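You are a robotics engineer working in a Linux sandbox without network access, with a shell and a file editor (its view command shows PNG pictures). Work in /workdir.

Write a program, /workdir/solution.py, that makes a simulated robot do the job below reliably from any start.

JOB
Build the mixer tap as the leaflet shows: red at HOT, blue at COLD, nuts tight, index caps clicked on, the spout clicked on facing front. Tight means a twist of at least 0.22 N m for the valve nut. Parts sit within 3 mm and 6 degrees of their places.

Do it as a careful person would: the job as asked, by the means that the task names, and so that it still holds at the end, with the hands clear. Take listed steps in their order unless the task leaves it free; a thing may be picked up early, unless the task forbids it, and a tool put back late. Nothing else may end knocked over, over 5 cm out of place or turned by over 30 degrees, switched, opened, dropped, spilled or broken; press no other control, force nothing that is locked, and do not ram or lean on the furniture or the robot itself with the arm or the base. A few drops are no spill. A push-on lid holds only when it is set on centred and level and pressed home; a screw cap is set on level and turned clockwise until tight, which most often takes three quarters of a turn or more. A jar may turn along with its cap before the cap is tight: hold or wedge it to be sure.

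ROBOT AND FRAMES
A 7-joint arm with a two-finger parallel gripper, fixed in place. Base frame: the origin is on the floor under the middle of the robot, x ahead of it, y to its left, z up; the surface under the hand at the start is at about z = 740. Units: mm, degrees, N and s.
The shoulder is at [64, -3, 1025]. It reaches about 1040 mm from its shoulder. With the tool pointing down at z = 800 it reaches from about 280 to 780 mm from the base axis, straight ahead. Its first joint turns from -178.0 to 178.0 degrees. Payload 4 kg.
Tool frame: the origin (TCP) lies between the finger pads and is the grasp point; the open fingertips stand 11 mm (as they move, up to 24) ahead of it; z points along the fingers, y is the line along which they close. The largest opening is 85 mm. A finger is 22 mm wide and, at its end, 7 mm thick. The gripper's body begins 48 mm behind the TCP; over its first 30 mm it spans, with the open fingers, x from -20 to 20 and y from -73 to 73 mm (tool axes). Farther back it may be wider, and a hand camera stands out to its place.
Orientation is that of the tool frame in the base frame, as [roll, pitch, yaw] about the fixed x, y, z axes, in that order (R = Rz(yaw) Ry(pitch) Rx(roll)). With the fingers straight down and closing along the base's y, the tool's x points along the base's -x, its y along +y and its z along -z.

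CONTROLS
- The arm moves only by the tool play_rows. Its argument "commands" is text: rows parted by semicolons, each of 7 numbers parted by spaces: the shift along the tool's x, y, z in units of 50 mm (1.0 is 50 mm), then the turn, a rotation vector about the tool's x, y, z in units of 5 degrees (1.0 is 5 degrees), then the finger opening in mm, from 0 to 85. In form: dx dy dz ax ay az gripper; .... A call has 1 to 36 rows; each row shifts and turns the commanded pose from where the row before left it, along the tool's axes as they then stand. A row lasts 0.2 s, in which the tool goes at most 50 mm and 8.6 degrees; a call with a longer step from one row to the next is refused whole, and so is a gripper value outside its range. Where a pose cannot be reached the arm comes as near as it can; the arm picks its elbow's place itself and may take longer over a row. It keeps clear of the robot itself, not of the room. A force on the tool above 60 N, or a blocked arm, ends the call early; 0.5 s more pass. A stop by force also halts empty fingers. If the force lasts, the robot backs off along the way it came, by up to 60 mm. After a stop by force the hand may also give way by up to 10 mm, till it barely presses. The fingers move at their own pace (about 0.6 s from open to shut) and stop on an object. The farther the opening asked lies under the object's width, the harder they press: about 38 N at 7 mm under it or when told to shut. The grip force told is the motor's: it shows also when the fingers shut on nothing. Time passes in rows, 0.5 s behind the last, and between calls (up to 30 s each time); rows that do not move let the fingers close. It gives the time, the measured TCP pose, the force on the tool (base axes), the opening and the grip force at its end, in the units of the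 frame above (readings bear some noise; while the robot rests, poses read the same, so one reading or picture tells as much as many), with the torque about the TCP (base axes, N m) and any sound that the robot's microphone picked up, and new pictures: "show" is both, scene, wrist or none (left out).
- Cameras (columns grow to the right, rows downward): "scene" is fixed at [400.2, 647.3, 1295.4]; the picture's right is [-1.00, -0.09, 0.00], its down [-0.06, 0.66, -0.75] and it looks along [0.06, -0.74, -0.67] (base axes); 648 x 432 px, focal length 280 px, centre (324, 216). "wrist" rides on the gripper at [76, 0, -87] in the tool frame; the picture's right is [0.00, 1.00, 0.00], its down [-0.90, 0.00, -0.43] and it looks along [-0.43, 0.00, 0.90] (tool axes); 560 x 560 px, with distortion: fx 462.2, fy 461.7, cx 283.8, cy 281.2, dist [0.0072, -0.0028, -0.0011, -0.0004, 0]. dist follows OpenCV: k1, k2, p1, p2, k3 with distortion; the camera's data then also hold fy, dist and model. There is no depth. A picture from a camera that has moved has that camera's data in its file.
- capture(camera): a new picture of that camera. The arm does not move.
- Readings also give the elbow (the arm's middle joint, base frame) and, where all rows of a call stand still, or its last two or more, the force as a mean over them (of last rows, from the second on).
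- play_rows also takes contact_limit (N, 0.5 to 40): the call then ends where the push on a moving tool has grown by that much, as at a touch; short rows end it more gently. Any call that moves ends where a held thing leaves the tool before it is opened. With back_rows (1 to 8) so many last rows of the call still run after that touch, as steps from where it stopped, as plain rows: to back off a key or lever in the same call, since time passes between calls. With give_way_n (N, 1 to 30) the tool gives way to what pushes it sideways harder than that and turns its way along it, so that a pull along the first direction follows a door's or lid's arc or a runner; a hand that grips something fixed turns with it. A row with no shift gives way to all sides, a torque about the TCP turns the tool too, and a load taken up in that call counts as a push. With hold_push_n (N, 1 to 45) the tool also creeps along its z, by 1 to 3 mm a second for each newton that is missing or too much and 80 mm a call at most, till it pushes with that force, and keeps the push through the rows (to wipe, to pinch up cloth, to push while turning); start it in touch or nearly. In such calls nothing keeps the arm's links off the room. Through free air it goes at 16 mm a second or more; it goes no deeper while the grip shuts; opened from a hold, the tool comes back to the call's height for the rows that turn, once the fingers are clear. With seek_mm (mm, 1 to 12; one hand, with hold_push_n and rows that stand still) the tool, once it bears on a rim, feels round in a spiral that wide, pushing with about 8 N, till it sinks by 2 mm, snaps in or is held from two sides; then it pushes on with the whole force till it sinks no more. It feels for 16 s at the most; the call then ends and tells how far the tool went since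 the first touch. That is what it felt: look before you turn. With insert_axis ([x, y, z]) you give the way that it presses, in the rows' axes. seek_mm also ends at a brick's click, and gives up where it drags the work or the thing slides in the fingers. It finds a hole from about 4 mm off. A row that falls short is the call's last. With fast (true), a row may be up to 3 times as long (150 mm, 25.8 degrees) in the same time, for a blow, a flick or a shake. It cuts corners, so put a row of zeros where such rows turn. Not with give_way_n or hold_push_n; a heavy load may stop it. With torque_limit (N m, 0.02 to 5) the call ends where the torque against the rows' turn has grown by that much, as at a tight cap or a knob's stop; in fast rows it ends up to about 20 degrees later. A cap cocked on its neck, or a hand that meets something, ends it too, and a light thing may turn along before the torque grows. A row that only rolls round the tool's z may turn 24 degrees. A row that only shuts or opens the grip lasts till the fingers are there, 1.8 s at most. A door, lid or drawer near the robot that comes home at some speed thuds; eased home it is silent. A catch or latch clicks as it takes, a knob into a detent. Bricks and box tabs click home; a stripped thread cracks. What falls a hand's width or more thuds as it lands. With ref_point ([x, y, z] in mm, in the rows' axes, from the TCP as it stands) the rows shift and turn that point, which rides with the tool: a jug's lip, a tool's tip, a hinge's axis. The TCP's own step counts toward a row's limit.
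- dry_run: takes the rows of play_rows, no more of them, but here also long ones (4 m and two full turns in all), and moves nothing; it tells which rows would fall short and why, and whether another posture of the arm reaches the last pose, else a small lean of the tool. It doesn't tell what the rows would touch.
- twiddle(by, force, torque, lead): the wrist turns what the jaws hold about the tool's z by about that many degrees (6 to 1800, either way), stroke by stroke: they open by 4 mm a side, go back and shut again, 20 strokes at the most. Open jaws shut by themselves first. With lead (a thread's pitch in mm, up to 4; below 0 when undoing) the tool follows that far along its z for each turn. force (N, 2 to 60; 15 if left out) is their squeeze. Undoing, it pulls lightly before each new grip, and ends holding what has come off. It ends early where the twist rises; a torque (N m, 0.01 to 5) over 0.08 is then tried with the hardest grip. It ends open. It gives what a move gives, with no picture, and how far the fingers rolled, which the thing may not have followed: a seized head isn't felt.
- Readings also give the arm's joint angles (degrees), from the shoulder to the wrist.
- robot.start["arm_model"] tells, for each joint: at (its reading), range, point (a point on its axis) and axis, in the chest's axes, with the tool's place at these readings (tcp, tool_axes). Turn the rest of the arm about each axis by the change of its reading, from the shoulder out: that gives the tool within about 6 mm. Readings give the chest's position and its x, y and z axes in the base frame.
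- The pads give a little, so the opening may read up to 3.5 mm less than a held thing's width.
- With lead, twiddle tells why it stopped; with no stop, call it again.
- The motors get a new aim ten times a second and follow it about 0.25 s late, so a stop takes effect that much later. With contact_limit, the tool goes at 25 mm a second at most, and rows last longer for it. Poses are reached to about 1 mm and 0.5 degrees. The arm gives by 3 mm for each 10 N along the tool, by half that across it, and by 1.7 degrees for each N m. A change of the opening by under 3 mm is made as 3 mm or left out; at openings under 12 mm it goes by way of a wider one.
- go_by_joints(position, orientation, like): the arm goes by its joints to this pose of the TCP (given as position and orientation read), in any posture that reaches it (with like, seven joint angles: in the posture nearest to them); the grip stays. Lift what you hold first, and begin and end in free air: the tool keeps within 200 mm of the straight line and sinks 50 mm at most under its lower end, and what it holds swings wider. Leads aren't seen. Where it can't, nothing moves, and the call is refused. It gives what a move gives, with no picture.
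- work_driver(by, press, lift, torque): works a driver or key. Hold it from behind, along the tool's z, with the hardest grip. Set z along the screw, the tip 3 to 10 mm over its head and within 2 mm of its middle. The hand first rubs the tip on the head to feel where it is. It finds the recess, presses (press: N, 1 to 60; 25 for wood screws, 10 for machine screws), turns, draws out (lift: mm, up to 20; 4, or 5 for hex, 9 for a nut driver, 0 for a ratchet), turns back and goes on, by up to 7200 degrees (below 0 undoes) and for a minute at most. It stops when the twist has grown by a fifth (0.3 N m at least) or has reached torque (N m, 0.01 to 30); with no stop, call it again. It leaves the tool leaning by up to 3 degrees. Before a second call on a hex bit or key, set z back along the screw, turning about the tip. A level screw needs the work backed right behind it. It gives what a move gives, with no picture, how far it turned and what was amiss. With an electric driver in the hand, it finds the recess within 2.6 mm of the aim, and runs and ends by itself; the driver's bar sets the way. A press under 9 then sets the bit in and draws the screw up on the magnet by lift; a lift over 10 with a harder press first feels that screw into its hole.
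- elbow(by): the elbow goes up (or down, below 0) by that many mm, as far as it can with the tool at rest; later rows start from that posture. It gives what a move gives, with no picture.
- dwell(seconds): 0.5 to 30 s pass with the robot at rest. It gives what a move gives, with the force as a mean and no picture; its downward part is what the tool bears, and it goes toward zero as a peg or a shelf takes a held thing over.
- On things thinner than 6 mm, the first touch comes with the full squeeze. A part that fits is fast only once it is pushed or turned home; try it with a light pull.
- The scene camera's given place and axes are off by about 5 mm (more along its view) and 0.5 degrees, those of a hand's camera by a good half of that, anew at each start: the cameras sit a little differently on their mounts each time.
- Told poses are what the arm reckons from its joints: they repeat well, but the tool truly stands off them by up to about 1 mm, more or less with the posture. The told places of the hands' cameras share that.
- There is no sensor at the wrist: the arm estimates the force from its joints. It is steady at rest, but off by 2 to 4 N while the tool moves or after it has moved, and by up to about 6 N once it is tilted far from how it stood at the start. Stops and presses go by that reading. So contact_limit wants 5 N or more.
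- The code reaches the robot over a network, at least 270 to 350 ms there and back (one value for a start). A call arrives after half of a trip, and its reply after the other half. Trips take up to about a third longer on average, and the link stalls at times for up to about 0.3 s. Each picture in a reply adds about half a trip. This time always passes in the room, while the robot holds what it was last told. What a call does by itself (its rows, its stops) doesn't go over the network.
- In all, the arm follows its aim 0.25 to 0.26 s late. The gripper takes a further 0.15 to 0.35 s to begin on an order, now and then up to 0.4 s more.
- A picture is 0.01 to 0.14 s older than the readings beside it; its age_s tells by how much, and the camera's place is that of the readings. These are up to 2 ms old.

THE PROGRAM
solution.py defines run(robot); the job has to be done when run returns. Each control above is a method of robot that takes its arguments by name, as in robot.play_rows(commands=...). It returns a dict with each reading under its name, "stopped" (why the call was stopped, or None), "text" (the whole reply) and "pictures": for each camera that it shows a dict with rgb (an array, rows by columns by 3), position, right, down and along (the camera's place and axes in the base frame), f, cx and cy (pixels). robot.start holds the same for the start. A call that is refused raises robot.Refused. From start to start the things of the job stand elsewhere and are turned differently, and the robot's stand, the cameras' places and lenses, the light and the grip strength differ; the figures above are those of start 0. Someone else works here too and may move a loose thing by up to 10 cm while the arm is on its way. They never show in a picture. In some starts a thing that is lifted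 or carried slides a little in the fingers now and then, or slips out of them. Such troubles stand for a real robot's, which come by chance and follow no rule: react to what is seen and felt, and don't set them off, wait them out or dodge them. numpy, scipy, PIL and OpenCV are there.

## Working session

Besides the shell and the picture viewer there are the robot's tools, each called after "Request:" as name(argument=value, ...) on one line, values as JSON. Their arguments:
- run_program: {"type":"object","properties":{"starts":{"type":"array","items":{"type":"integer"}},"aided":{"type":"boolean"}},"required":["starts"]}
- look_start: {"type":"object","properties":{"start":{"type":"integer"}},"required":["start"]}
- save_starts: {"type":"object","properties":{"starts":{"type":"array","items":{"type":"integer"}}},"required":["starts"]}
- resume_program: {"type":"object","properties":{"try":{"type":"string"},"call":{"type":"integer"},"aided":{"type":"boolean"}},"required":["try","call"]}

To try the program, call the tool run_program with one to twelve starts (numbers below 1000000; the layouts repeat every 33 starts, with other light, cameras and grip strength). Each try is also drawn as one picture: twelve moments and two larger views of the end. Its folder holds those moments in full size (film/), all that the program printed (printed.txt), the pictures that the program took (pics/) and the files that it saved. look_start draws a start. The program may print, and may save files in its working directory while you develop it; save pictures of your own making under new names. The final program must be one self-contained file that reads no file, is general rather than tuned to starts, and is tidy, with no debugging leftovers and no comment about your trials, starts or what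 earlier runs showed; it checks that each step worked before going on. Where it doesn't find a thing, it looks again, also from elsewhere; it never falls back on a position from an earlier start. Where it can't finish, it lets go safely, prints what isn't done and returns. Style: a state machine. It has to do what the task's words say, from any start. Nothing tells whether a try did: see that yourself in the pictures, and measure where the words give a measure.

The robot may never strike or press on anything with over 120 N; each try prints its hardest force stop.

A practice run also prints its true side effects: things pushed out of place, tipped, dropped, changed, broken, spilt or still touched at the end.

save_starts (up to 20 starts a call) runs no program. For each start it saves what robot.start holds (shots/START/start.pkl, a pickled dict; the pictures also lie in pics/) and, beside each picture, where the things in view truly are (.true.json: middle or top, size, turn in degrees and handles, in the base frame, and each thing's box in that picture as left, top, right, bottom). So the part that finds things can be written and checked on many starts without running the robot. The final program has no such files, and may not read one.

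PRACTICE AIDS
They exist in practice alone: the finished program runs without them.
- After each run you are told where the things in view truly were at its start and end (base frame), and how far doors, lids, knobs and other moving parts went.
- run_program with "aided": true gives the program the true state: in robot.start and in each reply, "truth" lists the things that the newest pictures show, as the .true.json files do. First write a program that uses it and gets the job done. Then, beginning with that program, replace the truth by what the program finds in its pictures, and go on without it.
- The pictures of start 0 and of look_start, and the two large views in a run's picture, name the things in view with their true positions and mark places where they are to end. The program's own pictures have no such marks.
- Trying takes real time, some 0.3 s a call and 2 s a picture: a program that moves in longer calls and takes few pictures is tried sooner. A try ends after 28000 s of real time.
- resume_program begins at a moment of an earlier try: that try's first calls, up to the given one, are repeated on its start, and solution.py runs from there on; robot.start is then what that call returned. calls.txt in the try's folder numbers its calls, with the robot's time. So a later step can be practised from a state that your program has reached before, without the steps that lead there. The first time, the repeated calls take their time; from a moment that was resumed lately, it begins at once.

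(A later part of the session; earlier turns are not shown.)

```bash
cd /workdir && ls -la . src dev && wc -l src/* && cat dev/build.sh && cat src/10_head.py src/20_parts.py
```

```text
.:
total 112
drwxr-xr-x 10 agent agent  4096 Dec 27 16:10 .
drwxr-xr-x 22 root  root   4096 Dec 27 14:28 ..
drwxr-xr-x  2 agent agent  4096 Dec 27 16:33 __pycache__
drwxr-xr-x  2 agent agent  4096 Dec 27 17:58 dev
drwxr-xr-x  2 agent agent  4096 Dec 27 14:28 pics
drwxr-xr-x 76 agent agent  4096 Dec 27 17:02 runs
drwxr-xr-x 37 agent agent  4096 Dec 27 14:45 shots
-rw-r--r--  1 agent agent 71015 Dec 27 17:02 solution.py
drwxr-xr-x  2 agent agent  4096 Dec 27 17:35 src
drwxr-xr-x  3 agent agent  4096 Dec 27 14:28 start0
drwxr-xr-x  2 agent agent  4096 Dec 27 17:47 view

dev:
total 160
drwxr-xr-x  2 agent agent 4096 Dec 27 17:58 .
drwxr-xr-x 10 agent agent 4096 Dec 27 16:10 ..
-rwxr-xr-x  1 agent agent  254 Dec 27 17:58 build.sh
-rw-r--r--  1 agent agent 1911 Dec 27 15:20 collect.py
-rw-r--r--  1 agent agent  176 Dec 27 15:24 data.py
-rw-r--r--  1 agent agent  301 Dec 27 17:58 ed.py
-rw-r--r--  1 agent agent 3671 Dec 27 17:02 exp_drop.py
-rw-r--r--  1 agent agent 7933 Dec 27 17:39 fall.pkl
-rw-r--r--  1 agent agent 2323 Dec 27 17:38 fall.py
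-rw-r--r--  1 agent agent 5186 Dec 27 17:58 hooks.py
-rw-r--r--  1 agent agent 1240 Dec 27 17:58 inject.py
-rw-r--r--  1 agent agent 3377 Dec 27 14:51 lib0.py
-rw-r--r--  1 agent agent 3543 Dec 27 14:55 lib1.py
-rw-r--r--  1 agent agent 1605 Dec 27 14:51 m1.py
-rw-r--r--  1 agent agent  681 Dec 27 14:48 mont.py
-rw-r--r--  1 agent agent  220 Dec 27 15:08 pr.sh
-rw-r--r--  1 agent agent  629 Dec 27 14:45 sheet.py
-rw-r--r--  1 agent agent  813 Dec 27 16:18 shots.py
-rwxr-xr-x  1 agent agent  207 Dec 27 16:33 sum.sh
-rw-r--r--  1 agent agent  997 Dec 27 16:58 t1.py
-rw-r--r--  1 agent agent 1288 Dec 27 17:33 t2.py
-rw-r--r--  1 agent agent  347 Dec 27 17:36 t3.py
-rw-r--r--  1 agent agent 1886 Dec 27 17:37 t4.py
-rw-r--r--  1 agent agent 1423 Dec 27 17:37 t5.py
-rw-r--r--  1 agent agent 2168 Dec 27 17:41 t6.py
-rw-r--r--  1 agent agent 1338 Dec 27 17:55 t7.py
-rw-r--r--  1 agent agent 1248 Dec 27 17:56 t8.py
-rw-r--r--  1 agent agent 1302 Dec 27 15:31 t_cal.py
-rw-r--r--  1 agent agent 1923 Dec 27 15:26 t_det.py
-rw-r--r--  1 agent agent 1760 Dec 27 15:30 t_dim.py
-rw-r--r--  1 agent agent 1769 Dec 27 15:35 t_find.py
-rw-r--r--  1 agent agent  957 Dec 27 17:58 t_hard.py
-rw-r--r--  1 agent agent 1063 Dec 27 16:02 t_hard2.py
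-rw-r--r--  1 agent agent  437 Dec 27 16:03 t_hard3.py
-rw-r--r--  1 agent agent 2150 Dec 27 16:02 t_plan.py
-rw-r--r--  1 agent agent 1715 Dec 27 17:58 t_rec.py
-rw-r--r--  1 agent agent  608 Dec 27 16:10 t_sp.py
-rw-r--r--  1 agent agent 2385 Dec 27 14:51 vis0.py

src:
total 112
drwxr-xr-x  2 agent agent  4096 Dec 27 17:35 .
drwxr-xr-x 10 agent agent  4096 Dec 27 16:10 ..
-rw-r--r--  1 agent agent  2126 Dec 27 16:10 10_head.py
-rw-r--r--  1 agent agent  5476 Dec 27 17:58 20_parts.py
-rw-r--r--  1 agent agent  9888 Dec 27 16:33 30_arm.py
-rw-r--r--  1 agent agent 10260 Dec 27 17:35 40_eye.py
-rw-r--r--  1 agent agent  6150 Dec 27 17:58 45_find.py
-rw-r--r--  1 agent agent 11753 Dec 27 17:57 46_outline.py
-rw-r--r--  1 agent agent  4353 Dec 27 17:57 48_world.py
-rw-r--r--  1 agent agent 13649 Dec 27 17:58 50_plan.py
-rw-r--r--  1 agent agent 22618 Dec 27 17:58 60_job.py
   73 src/10_head.py
  121 src/20_parts.py
  211 src/30_arm.py
  197 src/40_eye.py
  134 src/45_find.py
  213 src/46_outline.py
   81 src/48_world.py
  263 src/50_plan.py
  468 src/60_job.py
 1761 total
#!/bin/bash
cd /workdir
case "$1" in final) cat src/[1-6]*.py > solution.py;; inject) cat src/[1-6]*.py dev/hooks.py dev/inject.py > solution.py;; *) cat src/[1-6]*.py dev/hooks.py > solution.py;; esac
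python -m py_compile solution.py; wc -l solution.py
"""Builds the mixer tap in the leaflet's order.

The hand camera finds the tap's plate, is calibrated on it and then finds every part.
A state machine takes the parts one by one through find, grasp, carry, fit and check.
Units are mm, degrees, N and N m; poses are (position, rotation matrix) in the base frame.
"""
import itertools
from dataclasses import dataclass

import cv2
import numpy as np
from scipy.optimize import least_squares
from scipy.spatial.transform import Rotation

BENCH = 740.0
UP = np.array([0.0, 0.0, 1.0])


# ---------------------------------------------------------------- geometry

def wrap(angle, period=360.0):
    return (angle + period / 2) % period - period / 2


def turn(vector):
    """Rotation matrix of a rotation vector in degrees."""
    return cv2.Rodrigues(np.radians(np.asarray(vector, float)))[0]


def turn_vector(matrix):
    return Rotation.from_matrix(matrix).as_rotvec(degrees=True)


def about_z(angle):
    return turn([0, 0, angle])


def about_y(angle):
    return turn([0, angle, 0])


def bearing(vector):
    return float(np.degrees(np.arctan2(vector[1], vector[0])))


def unit(vector):
    return vector / np.linalg.norm(vector, axis=-1, keepdims=True)


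def at_height(point, z):
    return np.array([point[0], point[1], z], float)


def apart(a, b):
    """Level distance between two points."""
    return float(np.hypot(a[0] - b[0], a[1] - b[1]))


def apart3(a, b):
    """Distance between the positions of two poses."""
    return float(np.linalg.norm(a[0] - b[0]))


def attitude(heading, lean=0.0):
    """Fingers down and the camera towards `heading`; the fingertips lean that way too."""
    return about_z(heading) @ about_y(-lean) @ np.diag([1.0, -1.0, -1.0])


def line(start, end, step, angle_step=6.0):
    """Poses from one pose (left out) straight to another, in steps no longer than given."""
    shift, spin = end[0] - start[0], turn_vector(start[1].T @ end[1])
    n = int(np.ceil(max(np.linalg.norm(shift) / step, np.linalg.norm(spin) / angle_step, 1)))
    return [(start[0] + shift * k / n, start[1] @ turn(spin * k / n)) for k in range(1, n + 1)]


# ---------------------------------------------------------------- the tap and its parts

@dataclass(frozen=True)
class Kind:
    """A kind of part. Heights count from its foot, those of its place on the tap from the bench."""
    name: str
    shape: tuple    # (radius, top) of the upright cylinders that enclose it
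    rims: tuple     # (height, radius) of the level circles that show from above
    width: float    # gap of the fingers on it
    tips: float     # height of the fingertips on it
    entry: float    # height of its foot where it would stick if it were off centre
    seat: float     # height of its foot where it comes to rest
    straddle: float  # gap at which the fingertips land on its top once it is fitted
    colour: str = ""

    @property
    def height(self):
        return max(top for _, top in self.shape)

    @property
    def waist(self):
        """The height at which it is gripped when it has fallen."""
        return self.tips if self.name == "spout" else self.shape[0][1] / 2

    @property
    def girth(self):
        """The gap of the fingers on it when it has fallen."""
        return self.width if self.name == "spout" else 2 * self.shape[0][0] - 0.5

    @property
    def clicks(self):
        return self.name.endswith(("cap", "spout"))

    def level_rims(self, foot=0.0):
        return [(0, 0, foot + height, radius) for height, radius in self.rims]


RED_VALVE, BLUE_VALVE = (Kind(f"{colour} valve", ((11.2, 20), (5, 62)), ((20, 11), (61.5, 4.4)),
                              10, 28, 74, 54, 0, colour) for colour in ("red", "blue"))
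NUT = Kind("valve nut", ((20.6, 16),), ((16, 20.5), (16, 5.2)), 40.3, 3, 103, 68, 18)
SHROUD = Kind("valve shroud", ((25.2, 26),), ((26, 24.9), (26, 5.5)), 49, 8, 92, 60, 18)
HANDLE = Kind("cross handle", ((29, 21),), ((21, 11.4), (21, 5.3)), 33, 5, 116, 86, 16)
RED_CAP, BLUE_CAP = (Kind(f"{colour} index cap", ((9.5, 14),), ((13, 8.5),), 18.9, 3, 116, 107.3, 0, colour)
                     for colour in ("red", "blue"))
RING = Kind("bearing ring", ((17.6, 9),), ((9, 17.6), (8.5, 10.8)), 34.6, 2, 110, 68, 26)
COLLAR = Kind("spout collar", ((22, 14),), ((14, 21.8), (14, 11)), 43.8, 3, 110, 68, 28)
SPOUT = Kind("spout", ((14.5, 34), (10, 99)), (), 19.6, 70, 110, 82, 0)

STEPS = [(RED_VALVE, "hot"), (BLUE_VALVE, "cold"), (NUT, "hot"), (NUT, "cold"),
         (SHROUD, "hot"), (SHROUD, "cold"), (HANDLE, "hot"), (HANDLE, "cold"),
         (RED_CAP, "hot"), (BLUE_CAP, "cold"), (RING, "middle"), (COLLAR, "middle"), (SPOUT, "middle")]
SMALL_KINDS = [RED_VALVE, BLUE_VALVE, NUT, SHROUD, HANDLE, RED_CAP, BLUE_CAP, RING, COLLAR]

# The body in the frame of its plate: x to the back, y to the left. Rims are (x, y, height, radius).
SOCKET_Y, PLATE_HEIGHT = 90.0, 12.0
SOCKET_RIMS = [(0, 0, 74, 16), (0, 0, 74, 12.5), (0, 0, 60, 25)]
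SPIGOT_RIMS = [(0, 0, 110, 8.5), (0, 0, 68, 22)]
PLATE_SCREWS = [(x, y, 13, 4) for x in (-42, 42) for y in (-138, 138)]
BODY_RIMS = ([(0, y, h, r) for y in (-SOCKET_Y, SOCKET_Y) for _, _, h, r in SOCKET_RIMS]
             + SPIGOT_RIMS + PLATE_SCREWS)
LABEL = (-43.0, 11.0)      # x and height of the HOT and COLD labels
ARM_HEIGHT = 11.7          # of a handle's four arms
NUT_PITCH, NUT_TRAVEL, NUT_TORQUE = 1.5, 5.0, 0.35

# The spout's stand, from the foot of the spout on it, with y towards the outlet.
STAND_HEIGHT, ARCH = 12.0, 60.4

LEAFLET_WIDTH, LEAFLET_HEIGHT, LEAFLET_SLOPE = 420.0, 265.0, 0.45


def column(x, y, radius, top, foot=0.0):
    """Obstacles are upright blocks with round corners: x, y, radius, foot, top, half sides and yaw."""
    return x, y, radius, foot, top, 0, 0, 0


def slab(xs, ys, top):
    return np.mean(xs), np.mean(ys), 0, -20, top, np.ptp(xs) / 2, np.ptp(ys) / 2, 0


def part_blocks(kind):
    """A part as blocks about its own foot; the spout's arch runs along y."""
    blocks = [column(0, 0, radius, top) for radius, top in kind.shape]
    if kind is SPOUT:
        for angle in np.radians(np.arange(10, 181, 10)):
            height = 99 + ARCH * np.sin(angle)
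            blocks.append(column(0, ARCH - ARCH * np.cos(angle), 10.5, height + 10, height - 10))
        blocks.append(column(0, 2 * ARCH, 13, 100, 70))
    return blocks


BODY_BLOCKS = ([slab((-55, 55), (-150, 150), PLATE_HEIGHT), slab((-13, 13), (-70, 70), 55)]
               + [column(0, y, r, top) for y in (-SOCKET_Y, SOCKET_Y) for r, top in ((25, 60), (16.5, 74))]
               + [column(0, 0, 22, 68), column(0, 0, 10.5, 110)])
STAND_BLOCKS = [slab((-25, 25), (-25, 145), 0), column(0, 0, 10, 28), column(0, 2 * ARCH, 13, 74)]
LEAFLET_BLOCKS = [slab((LEAFLET_SLOPE * (top - 20) - 6, 190), (-8 - LEAFLET_WIDTH / 2, LEAFLET_WIDTH / 2 + 8), top)
                  for top in np.arange(25, LEAFLET_HEIGHT + 1, 20)]


@dataclass(eq=False)
class Thing:
    """Where something stands: the middle of its foot and its turn about the upright."""
    place: np.ndarray
    yaw: float = 0.0
    kind: Kind = None
    score: float = 0.0

    def point(self, offset):
        return self.place + np.asarray(offset, float) @ about_z(self.yaw).T

    def local(self, point):
        return (point - self.place) @ about_z(self.yaw)

    def blocks(self, blocks):
        """Blocks in the thing's own frame, carried over to the base frame."""
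        blocks = np.array(blocks, float)
        blocks[:, :2] = self.point(blocks[:, :3] * [1, 1, 0])[:, :2]
        blocks[:, 3:5] += self.place[2]
        blocks[:, 7] += self.yaw
        return blocks
```

```bash
cd /workdir && cat src/30_arm.py src/40_eye.py
```

```text
# ---------------------------------------------------------------- the arm and the hand

CAMERA_AT = np.array([76.0, 0.0, -87.0])
CAMERA_LEAN = 25.4
PAD_WIDTH = 22.0


def fingertip(gap):
    """How far the fingertips stand ahead of the TCP; they swing on an arc as they open."""
    return 24.4 - 57 + np.sqrt(57 ** 2 - (max(gap - 10, 0) / 2) ** 2)


def hand_spheres(gap):
    """The fingers, gripper, camera and wrist as spheres (x, y, z, radius) in the tool frame."""
    half, tip = gap / 2, fingertip(gap)
    chain = np.array([[half + 3.5, tip - 3.5, 3.5], [half + 6.5, tip - 11, 6.5], [half + 7, tip - 34, 7],
                      [half + 18, tip - 48, 11], [max(54, half + 19), -71, 12], [25, -90, 14]])
    links = np.vstack([np.linspace(a, b, 3, endpoint=False) for a, b in zip(chain, chain[1:])])
    spheres = [(edge * (12 - r if z > tip - 20 else 7.5), side * y, z, r)
               for y, z, r in links for side in (-1, 1) for edge in (-1, 1)]
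    spheres += [(0, y, -68, 21) for y in (-20, 0, 20)]
    spheres += [(0, 0, z, 39.5) for z in range(-118, -240, -18)] + [(0, 0, z, 48) for z in (-265, -290, -315)]
    spheres += [(80, 0, -97, 19), (52, 0, -110, 11), (-40, 0, -93, 17), (-40, 0, -107, 17)]
    spheres += [(56, y, -147, 17) for y in (-31, -10, 10, 31)]
    return np.array(spheres, float)


class Kinematics:
    """The arm as a shoulder, an elbow and a wrist: enough to judge reach and to choose postures."""

    def __init__(self, start):
        model = start["arm_model"]
        axes, origin = np.array(start["chest axes"]), np.array(start["chest position"])
        points = np.array(model["point"] + [model["tcp"]]) @ axes + origin
        self.shoulder = at_height(points[0], points[1][2])
        self.upper, self.fore, self.hand = (np.linalg.norm(points[b] - points[a])
                                            for a, b in ((1, 3), (3, 5), (5, 7)))
        self.limits = np.array(model["range"]) + np.outer([8, 8, 8, 12, 8, 6, 22], [1, -1])

    def azimuth(self, point):
        return bearing(np.asarray(point)[:2] - self.shoulder[:2])

    def joints(self, pose):
        """Joint angles with the elbow up, or None where the pose is not comfortably reached."""
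        wrist = pose[0] - self.hand * pose[1][:, 2] - self.shoulder
        span = np.linalg.norm(wrist)
        bend = (span ** 2 - self.upper ** 2 - self.fore ** 2) / (2 * self.upper * self.fore)
        if abs(bend) >= 1:
            return None
        q4 = np.arccos(bend)
        q2 = np.arccos(wrist[2] / span) - np.arctan2(self.fore * np.sin(q4), self.upper + self.fore * bend)
        q1, q2, q4 = bearing(wrist), np.degrees(q2), np.degrees(q4)
        m = (about_z(q1) @ about_y(q2 + q4)).T @ pose[1] @ about_z(180)
        q5 = -wrap(bearing(m[:, 2]), 180)
        m = about_z(q5) @ m
        q6 = np.degrees(np.arctan2(m[0, 2], m[2, 2]))
        q7 = -bearing((about_y(-q6) @ m)[:, 0])
        q = np.array([q1, q2, 0.0, q4, q5, q6, q7])
        return q if np.all((q > self.limits[:, 0]) & (q < self.limits[:, 1])) else None

    def pose(self, q):
        upper = about_z(q[0]) @ about_y(q[1])
        fore = upper @ about_z(-q[2]) @ about_y(q[3])
        tool = fore @ about_z(-q[4]) @ about_y(q[5]) @ about_z(180 - q[6])
        return self.shoulder + self.upper * upper[:, 2] + self.fore * fore[:, 2] + self.hand * tool[:, 2], tool

    def swing(self, start, q0, end, q1):
        """The poses passed when the joints go evenly from one posture to another."""
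        off0, off1 = start[0] - self.pose(q0)[0], end[0] - self.pose(q1)[0]
        n = int(max(np.abs(q1 - q0).max() / 6, np.linalg.norm(end[0] - start[0]) / 12, 2))
        poses = []
        for t in np.linspace(0, 1, n + 1):
            position, rotation = self.pose(q0 + t * (q1 - q0))
            poses.append((position + (1 - t) * off0 + t * off1, rotation))
        return poses

    def eased(self, pose):
        """The pose, leaning outwards or inwards as far as the reach demands; None if that does not help."""
        axis = about_z(self.azimuth(pose[0])) @ [0, -1 if apart(pose[0], self.shoulder) > 450 else 1, 0]
        for lean in range(0, 31, 2):
            candidate = pose[0], turn(lean * axis) @ pose[1]
            if self.joints(candidate) is not None:
                return candidate
        return None


def clearance(poses, spheres, blocks):
    """Least gap, up to 40 mm, between spheres that ride on the tool and upright blocks."""
    centres = np.concatenate([spheres[:, :3] @ r.T + p for p, r in poses])
    radii = np.tile(spheres[:, 3], len(poses))
    low = centres[:, 2] - radii < blocks[:, 4].max() + 40
    centres, radii = centres[low], radii[low]
    if not len(centres):
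        return 40.0
    margin = blocks[:, 2:3] + np.hypot(blocks[:, 5:6], blocks[:, 6:7]) + 90
    near = np.all((blocks[:, :2] > centres[:, :2].min(0) - margin)
                  & (blocks[:, :2] < centres[:, :2].max(0) + margin), axis=1)
    x, y, radius, foot, top, half_x, half_y, yaw = blocks[near].T
    offset = (centres[:, 0:1] - x + 1j * (centres[:, 1:2] - y)) * np.exp(-1j * np.radians(yaw))
    level = np.hypot(np.maximum(np.abs(offset.real) - half_x, 0), np.maximum(np.abs(offset.imag) - half_y, 0))
    upright = np.maximum(centres[:, 2:3] - top, foot - centres[:, 2:3])
    gaps = np.hypot(np.maximum(level - radius, 0), np.maximum(upright, 0)) - radii[:, None]
    return float(gaps.min(initial=40.0))


class Dropped(Exception):
    """The held part has left the fingers."""


class Trouble(Exception):
    """A step did not go as planned; the message says how."""


class Hand:
    """Moves the robot. Rows are relative, so it keeps track of the commanded pose."""

    def __init__(self, robot):
        self.robot = robot
        self.reading = robot.start
        self.aim = self.pose
        self.opening = 85.0
        self.snapped = False

    @property
    def pose(self):
        rotation = Rotation.from_euler("xyz", self.reading["orientation"], degrees=True)
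        return np.array(self.reading["position"], float), rotation.as_matrix()

    @property
    def joints(self):
        return np.array(self.reading["joint angles"], float)

    @property
    def gap(self):
        return self.reading["finger_gap"]

    @property
    def force(self):
        return np.array(self.reading.get("mean force", self.reading["ft_force"]), float)

    def take(self, reply):
        """Notes a reply and returns why the call stopped, if it did."""
        self.reading = reply
        self.snapped |= any(word in reply["text"].partition("heard")[2] for word in ("snap", "click"))
        stopped = reply["stopped"]
        if stopped:
            self.aim = self.pose
            if "left the tool" in stopped:
                raise Dropped("it slipped out of the fingers")
        return stopped

    def play(self, poses, **options):
        """Goes through the poses, one a row. Returns why it stopped early, or None."""
        for first in range(0, len(poses), 36):
            path, rows = [self.aim] + poses[first:first + 36], []
            for (p, r), (position, rotation) in zip(path, path[1:]):
                row = [*(r.T @ (position - p) / 50), *(turn_vector(r.T @ rotation) / 5), self.opening]
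                rows.append(" ".join(f"{value:.5f}" for value in row))
            reply = self.robot.play_rows(commands=";".join(rows), **options)
            self.aim = path[-1]
            stopped = self.take(reply)
            if stopped and "on the row's line" in stopped:
                self.aim = min((pose for a, b in zip(path, path[1:]) for pose in line(a, b, 0.2)),
                               key=lambda pose: np.linalg.norm(pose[0] - self.pose[0]))
            if stopped:
                return stopped
        return None

    def move(self, pose, step=20.0, rest=1, **options):
        return self.play(line(self.aim, pose, step) + [pose] * rest, **options)

    def shift(self, offset, step=20.0, rest=1, **options):
        return self.move((self.aim[0] + offset, self.aim[1]), step, rest, **options)

    def grip(self, opening):
        self.opening = float(np.clip(opening, 0, 85))
        self.play([self.aim] * 2)

    def trim(self):
        """After a move through free air: makes up for any drift of the commanded pose."""
        if apart3(self.aim, self.pose) > 1.6:
            goal, self.aim = self.aim, self.pose
            self.move(goal, 6)

    def unload(self):
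        """Takes the push off what the hand rests on."""
        self.shift((self.pose[0] - self.aim[0]) * UP, 4)

    def seek(self):
        """Feels round on a rim till the held part sinks."""
        down = -self.aim[1].T @ UP
        self.play([self.aim] * 2, hold_push_n=10, seek_mm=5, insert_axis=down.tolist())
        self.aim = self.pose

    def swing(self, poses, joints):
        """Goes by the joints along these poses; in halves where they bow out too far for one call."""
        points = np.array([position for position, _ in poses])
        chord = np.linspace(points[0], points[-1], len(points))
        if len(poses) > 4 and (np.linalg.norm(points - chord, axis=1).max() > 140
                               or points[:, 2].min() < chord[:, 2].min() - 35):
            half = len(poses) // 2
            middle = self.joints + (joints - self.joints) * half / (len(poses) - 1)
            return self.swing(poses[:half + 1], middle) or self.swing(poses[half:], joints)
        angles = Rotation.from_matrix(poses[-1][1]).as_euler("xyz", degrees=True)
        try:
            reply = self.robot.go_by_joints(position=points[-1].tolist(), orientation=angles.tolist(),
                                            like=joints.tolist())
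        except self.robot.Refused:
            return self.play([pose for a, b in zip(poses, poses[1:]) for pose in line(a, b, 30)] + poses[-1:])
        self.aim = poses[-1]
        return self.take(reply)


# ---------------------------------------------------------------- pictures

EDGE_FLOOR = 0.035      # a change of log brightness per mm below which an edge counts for little


class View:
    """A picture of the hand camera, with the lens's distortion taken out and the fingers masked."""

    def __init__(self, picture, pose, gap, mount):
        self.lens = np.array([[picture["f"], 0, picture["cx"]],
                              [0, picture.get("fy", picture["f"]), picture["cy"]], [0, 0, 1]])
        rgb = np.asarray(picture["rgb"], np.float32)
        self.size = rgb.shape[1::-1]
        maps = cv2.initUndistortRectifyMap(self.lens, np.array(picture.get("dist", [0.0] * 5), float),
                                           None, self.lens, self.size, cv2.CV_32FC1)
        rgb = cv2.remap(rgb, *maps, cv2.INTER_CUBIC, borderMode=cv2.BORDER_REPLICATE)
        self.light = np.log(cv2.GaussianBlur(np.maximum(rgb, 0), (0, 0), 0.7) + 20)
        u, _, v = np.linalg.svd(np.array([picture[k] for k in ("right", "down", "along")], float))
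        self.told = np.array(picture["position"], float), u @ v
        self.remount(mount)
        self.clear = np.zeros(rgb.shape[:2], np.uint8)
        self.clear[3:-3, 3:-3] = 1
        spheres = hand_spheres(gap)
        for side in (-1, 1):
            finger = spheres[(side * spheres[:, 1] > 0) & (spheres[:, 2] > -52)]
            corners = finger[:, None, :3] + finger[:, None, 3:] * np.vstack([np.eye(3), -np.eye(3)])
            self.hide(corners.reshape(-1, 3) @ pose[1].T + pose[0], 27)

    def remount(self, mount):
        """Corrects the told camera pose by a shift and a turn in the camera's own axes."""
        self.position = self.told[0] + mount[:3] @ self.told[1]
        self.axes = turn(mount[3:]) @ self.told[1]

    def project(self, points):
        local = (points - self.position) @ (self.lens @ self.axes).T
        return local[..., :2] / np.maximum(local[..., 2:], 1.0)

    def sample(self, image, pixels):
        """The image's values at the pixels; zero outside the picture."""
        flat = pixels.reshape(-1, 2).astype(np.float32)
        padded = np.resize(flat, (-(-len(flat) // 1024), 1024, 2))
        values = cv2.remap(image, padded, None, cv2.INTER_LINEAR)
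        return values.reshape(-1, *image.shape[2:])[:len(flat)].reshape(pixels.shape[:-1] + image.shape[2:])

    def hide(self, points, margin=7):
        """Masks the outline of a convex body."""
        hull = cv2.convexHull(np.clip(self.project(points), -3000, 3000).round().astype(np.int32))
        cv2.fillConvexPoly(self.clear, hull, 0)
        cv2.polylines(self.clear, [hull], True, 0, margin)

    def middle(self):
        """The point of the bench in the middle of the picture."""
        return self.position + self.axes[2] * (BENCH - self.position[2]) / self.axes[2, 2]

    def level(self, image, centre, half):
        """The image on the level plane through `centre`: a square of 1 mm cells, x along its rows."""
        corner = centre - [half, half, 0] - self.position
        to_picture = self.lens @ self.axes @ np.column_stack([[1, 0, 0], [0, 1, 0], corner])
        return cv2.warpPerspective(image, to_picture, (2 * half + 1,) * 2,
                                   flags=cv2.INTER_LINEAR | cv2.WARP_INVERSE_MAP)


def edge_field(light, clear, floor):
    """Edge directions as cosine and sine of the doubled angle, weighted up to 1 whatever their contrast."""
    dx, dy = (cv2.Sobel(light, cv2.CV_32F, *order, scale=1 / 8) for order in ((1, 0), (0, 1)))
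    xx, yy, xy = (cv2.transform(a * b, np.ones((1, 3))) for a, b in ((dx, dx), (dy, dy), (dx, dy)))
    strongest = cv2.dilate(xx + yy, np.ones((5, 5), np.uint8))
    weight = clear / (np.sqrt((xx + yy) * strongest) + floor ** 2)
    return (xx - yy) * weight, 2 * xy * weight


class Patch:
    """A square of the bench in one view. It scores where level circles lie, whatever their contrast."""

    def __init__(self, view, centre, half):
        self.view, self.centre, self.half = view, at_height(centre, BENCH), int(half)
        pixels_per_mm = view.lens[0, 0] / np.linalg.norm(self.centre - view.position)
        self.light = cv2.GaussianBlur(view.light, (0, 0), max(0.3, 0.45 * (pixels_per_mm - 1)))
        self.levels = {}

    def at(self, offset):
        """Edges, colours and the unmasked cells on a shifted level."""
        key = tuple(np.round(offset, 1))
        if key not in self.levels:
            light = self.view.level(self.light, self.centre + offset, self.half)
            clear = self.view.level(self.view.clear, self.centre + offset, self.half)
            clear = cv2.erode(clear, np.ones((3, 3), np.uint8))
            self.levels[key] = *edge_field(light, clear, EDGE_FLOOR), light, clear
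        return self.levels[key]

    @staticmethod
    def ring(inner, outer):
        """Weights that sum to 1 over a ring, and the angle of each cell."""
        n = int(outer + 2)
        y, x = np.mgrid[-n:n + 1, -n:n + 1]
        weight = np.clip(np.minimum(np.hypot(x, y) - inner, outer - np.hypot(x, y)) + 1, 0, 1)
        return weight / weight.sum(), np.arctan2(y, x)

    @staticmethod
    def match(image, kernel):
        return cv2.filter2D(image.astype(np.float32), -1, kernel, borderType=cv2.BORDER_CONSTANT)

    def rim(self, offset, radius):
        cosine, sine = self.at(offset)[:2]
        weight, angle = self.ring(radius, radius)
        return self.match(cosine, weight * np.cos(2 * angle)) + self.match(sine, weight * np.sin(2 * angle))

    def rims(self, rims, yaw=0.0):
        """Mean score of rims (x, y, height, radius) of a thing that is turned by yaw."""
        scores = [self.rim(about_z(yaw) @ rim[:3], rim[3]) for rim in np.array(rims, float)]
        return np.mean([(score + cv2.dilate(score, np.ones((3, 3), np.uint8))) / 2 for score in scores], axis=0)

    def tint(self, colour, height, inner, outer):
        """The share of a ring that has this colour."""
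        light, clear = self.at([0, 0, height])[2:]
        return self.match(tinted(light, colour) * clear, self.ring(inner, outer)[0])

    def spokes(self, height, inner, outer):
        """How strongly four spokes show; a complex score whose phase is four times their direction."""
        cosine, sine = self.at([0, 0, height])[:2]
        weight, angle = self.ring(inner, outer)
        total = 0
        for part, wave in ((1, np.cos(4 * angle)), (1j, np.sin(4 * angle))):
            total = total - part * (self.match(cosine, weight * wave * np.cos(2 * angle))
                                    + self.match(sine, weight * wave * np.sin(2 * angle)))
        return total

    def peaks(self, score, least):
        """(score, cell, place on the bench) of the local maxima, best first."""
        rows, columns = np.nonzero((score >= least) & (score == cv2.dilate(score, np.ones((15, 15), np.uint8))))
        found = [(float(score[r, c]), (r, c), self.centre + [c - self.half, r - self.half, 0])
                 for r, c in zip(rows, columns)]
        return sorted(found, key=lambda peak: -peak[0])


def tinted(light, colour):
    """How surely each pixel is red or blue, from 0 to 1."""
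    red, green, blue = np.moveaxis(light, -1, 0)
    excess = red - 2 * green + blue - 0.15 if colour == "red" else blue - red - 0.1
    if colour == "red":
        excess = np.minimum(excess, red - green - 0.15)
    return np.clip(excess / 0.15, 0, 1)


def rim_points(rims):
    """Points round rims (x, y, height, radius), and the outward direction at each."""
    points, outward = [], []
    for x, y, height, radius in rims:
        angles = np.linspace(0, 2 * np.pi, int(np.clip(4 * radius, 24, 64)), endpoint=False)
        outward.append(np.column_stack([np.cos(angles), np.sin(angles), 0 * angles]))
        points.append([x, y, height] + radius * outward[-1])
    return np.vstack(points), np.vstack(outward)


def find_edges(view, points, outward, reach):
    """The strongest edge within `reach` mm across a rim at each point: its pixel, normal and weight."""
    pixels = view.project(points)
    tangent = view.project(points + np.cross(UP, outward)) - pixels
    normal = unit(tangent[:, ::-1] * [1, -1])
    scale = view.lens[0, 0] / np.linalg.norm(points.mean(0) - view.position)
    steps = np.arange(-1, 1.01, 1 / 12) * (max(reach * scale, 1.5) + 0.5)
    across = pixels[:, None] + steps[:, None] * normal[:, None]

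    def slope(direction):
        ahead, behind = (view.sample(view.light, across + k * direction[:, None]) for k in (0.7, -0.7))
        return np.sum((ahead - behind) ** 2, axis=-1)

    strength = np.sqrt(np.maximum(slope(normal) - slope(unit(tangent)), 0))
    best = np.clip(strength.argmax(1), 1, len(steps) - 2)
    before, peak, after = (strength[np.arange(len(best)), best + k] for k in (-1, 0, 1))
    shift = steps[best] + (steps[1] - steps[0]) * np.clip(
        (before - after) / np.minimum(2 * (before - 2 * peak + after), -1e-6), -1, 1)
    seen = view.sample(view.clear, across).min(1) * (peak >= np.maximum(before, after))
    return pixels + shift[:, None] * normal, normal, seen * np.clip(peak / 0.15, 0, 1) ** 2


def adjust(views, model, guess, spread, reaches=(3.0, 1.5, 1.0, 0.7)):
    """Fits parameters so that a model's rims lie on the edges in the views.

    model(parameters, view) gives the rims' points and outward directions; `spread` says how far
    each parameter may be off its guess. Returns them and the share of the points that found an edge.
    """
    guess, spread = np.array(guess, float), np.array(spread, float)
    best = guess
    for reach in reaches:
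        edges = [find_edges(view, *model(best, view), reach) for view in views]

        def misses(parameters):
            return [np.sum((view.project(model(parameters, view)[0]) - pixels) * normal, axis=1)
                    for view, (pixels, normal, _) in zip(views, edges)]

        weights = np.concatenate([weight for _, _, weight in edges])
        best = least_squares(lambda x: np.r_[np.concatenate(misses(x)) * weights, 0.3 * (x - guess) / spread],
                             best, loss="cauchy", f_scale=0.4 + 0.3 * reach, x_scale=spread, max_nfev=8).x
    return best, float(np.mean(weights * (np.abs(np.concatenate(misses(best))) < 1.2)))
```

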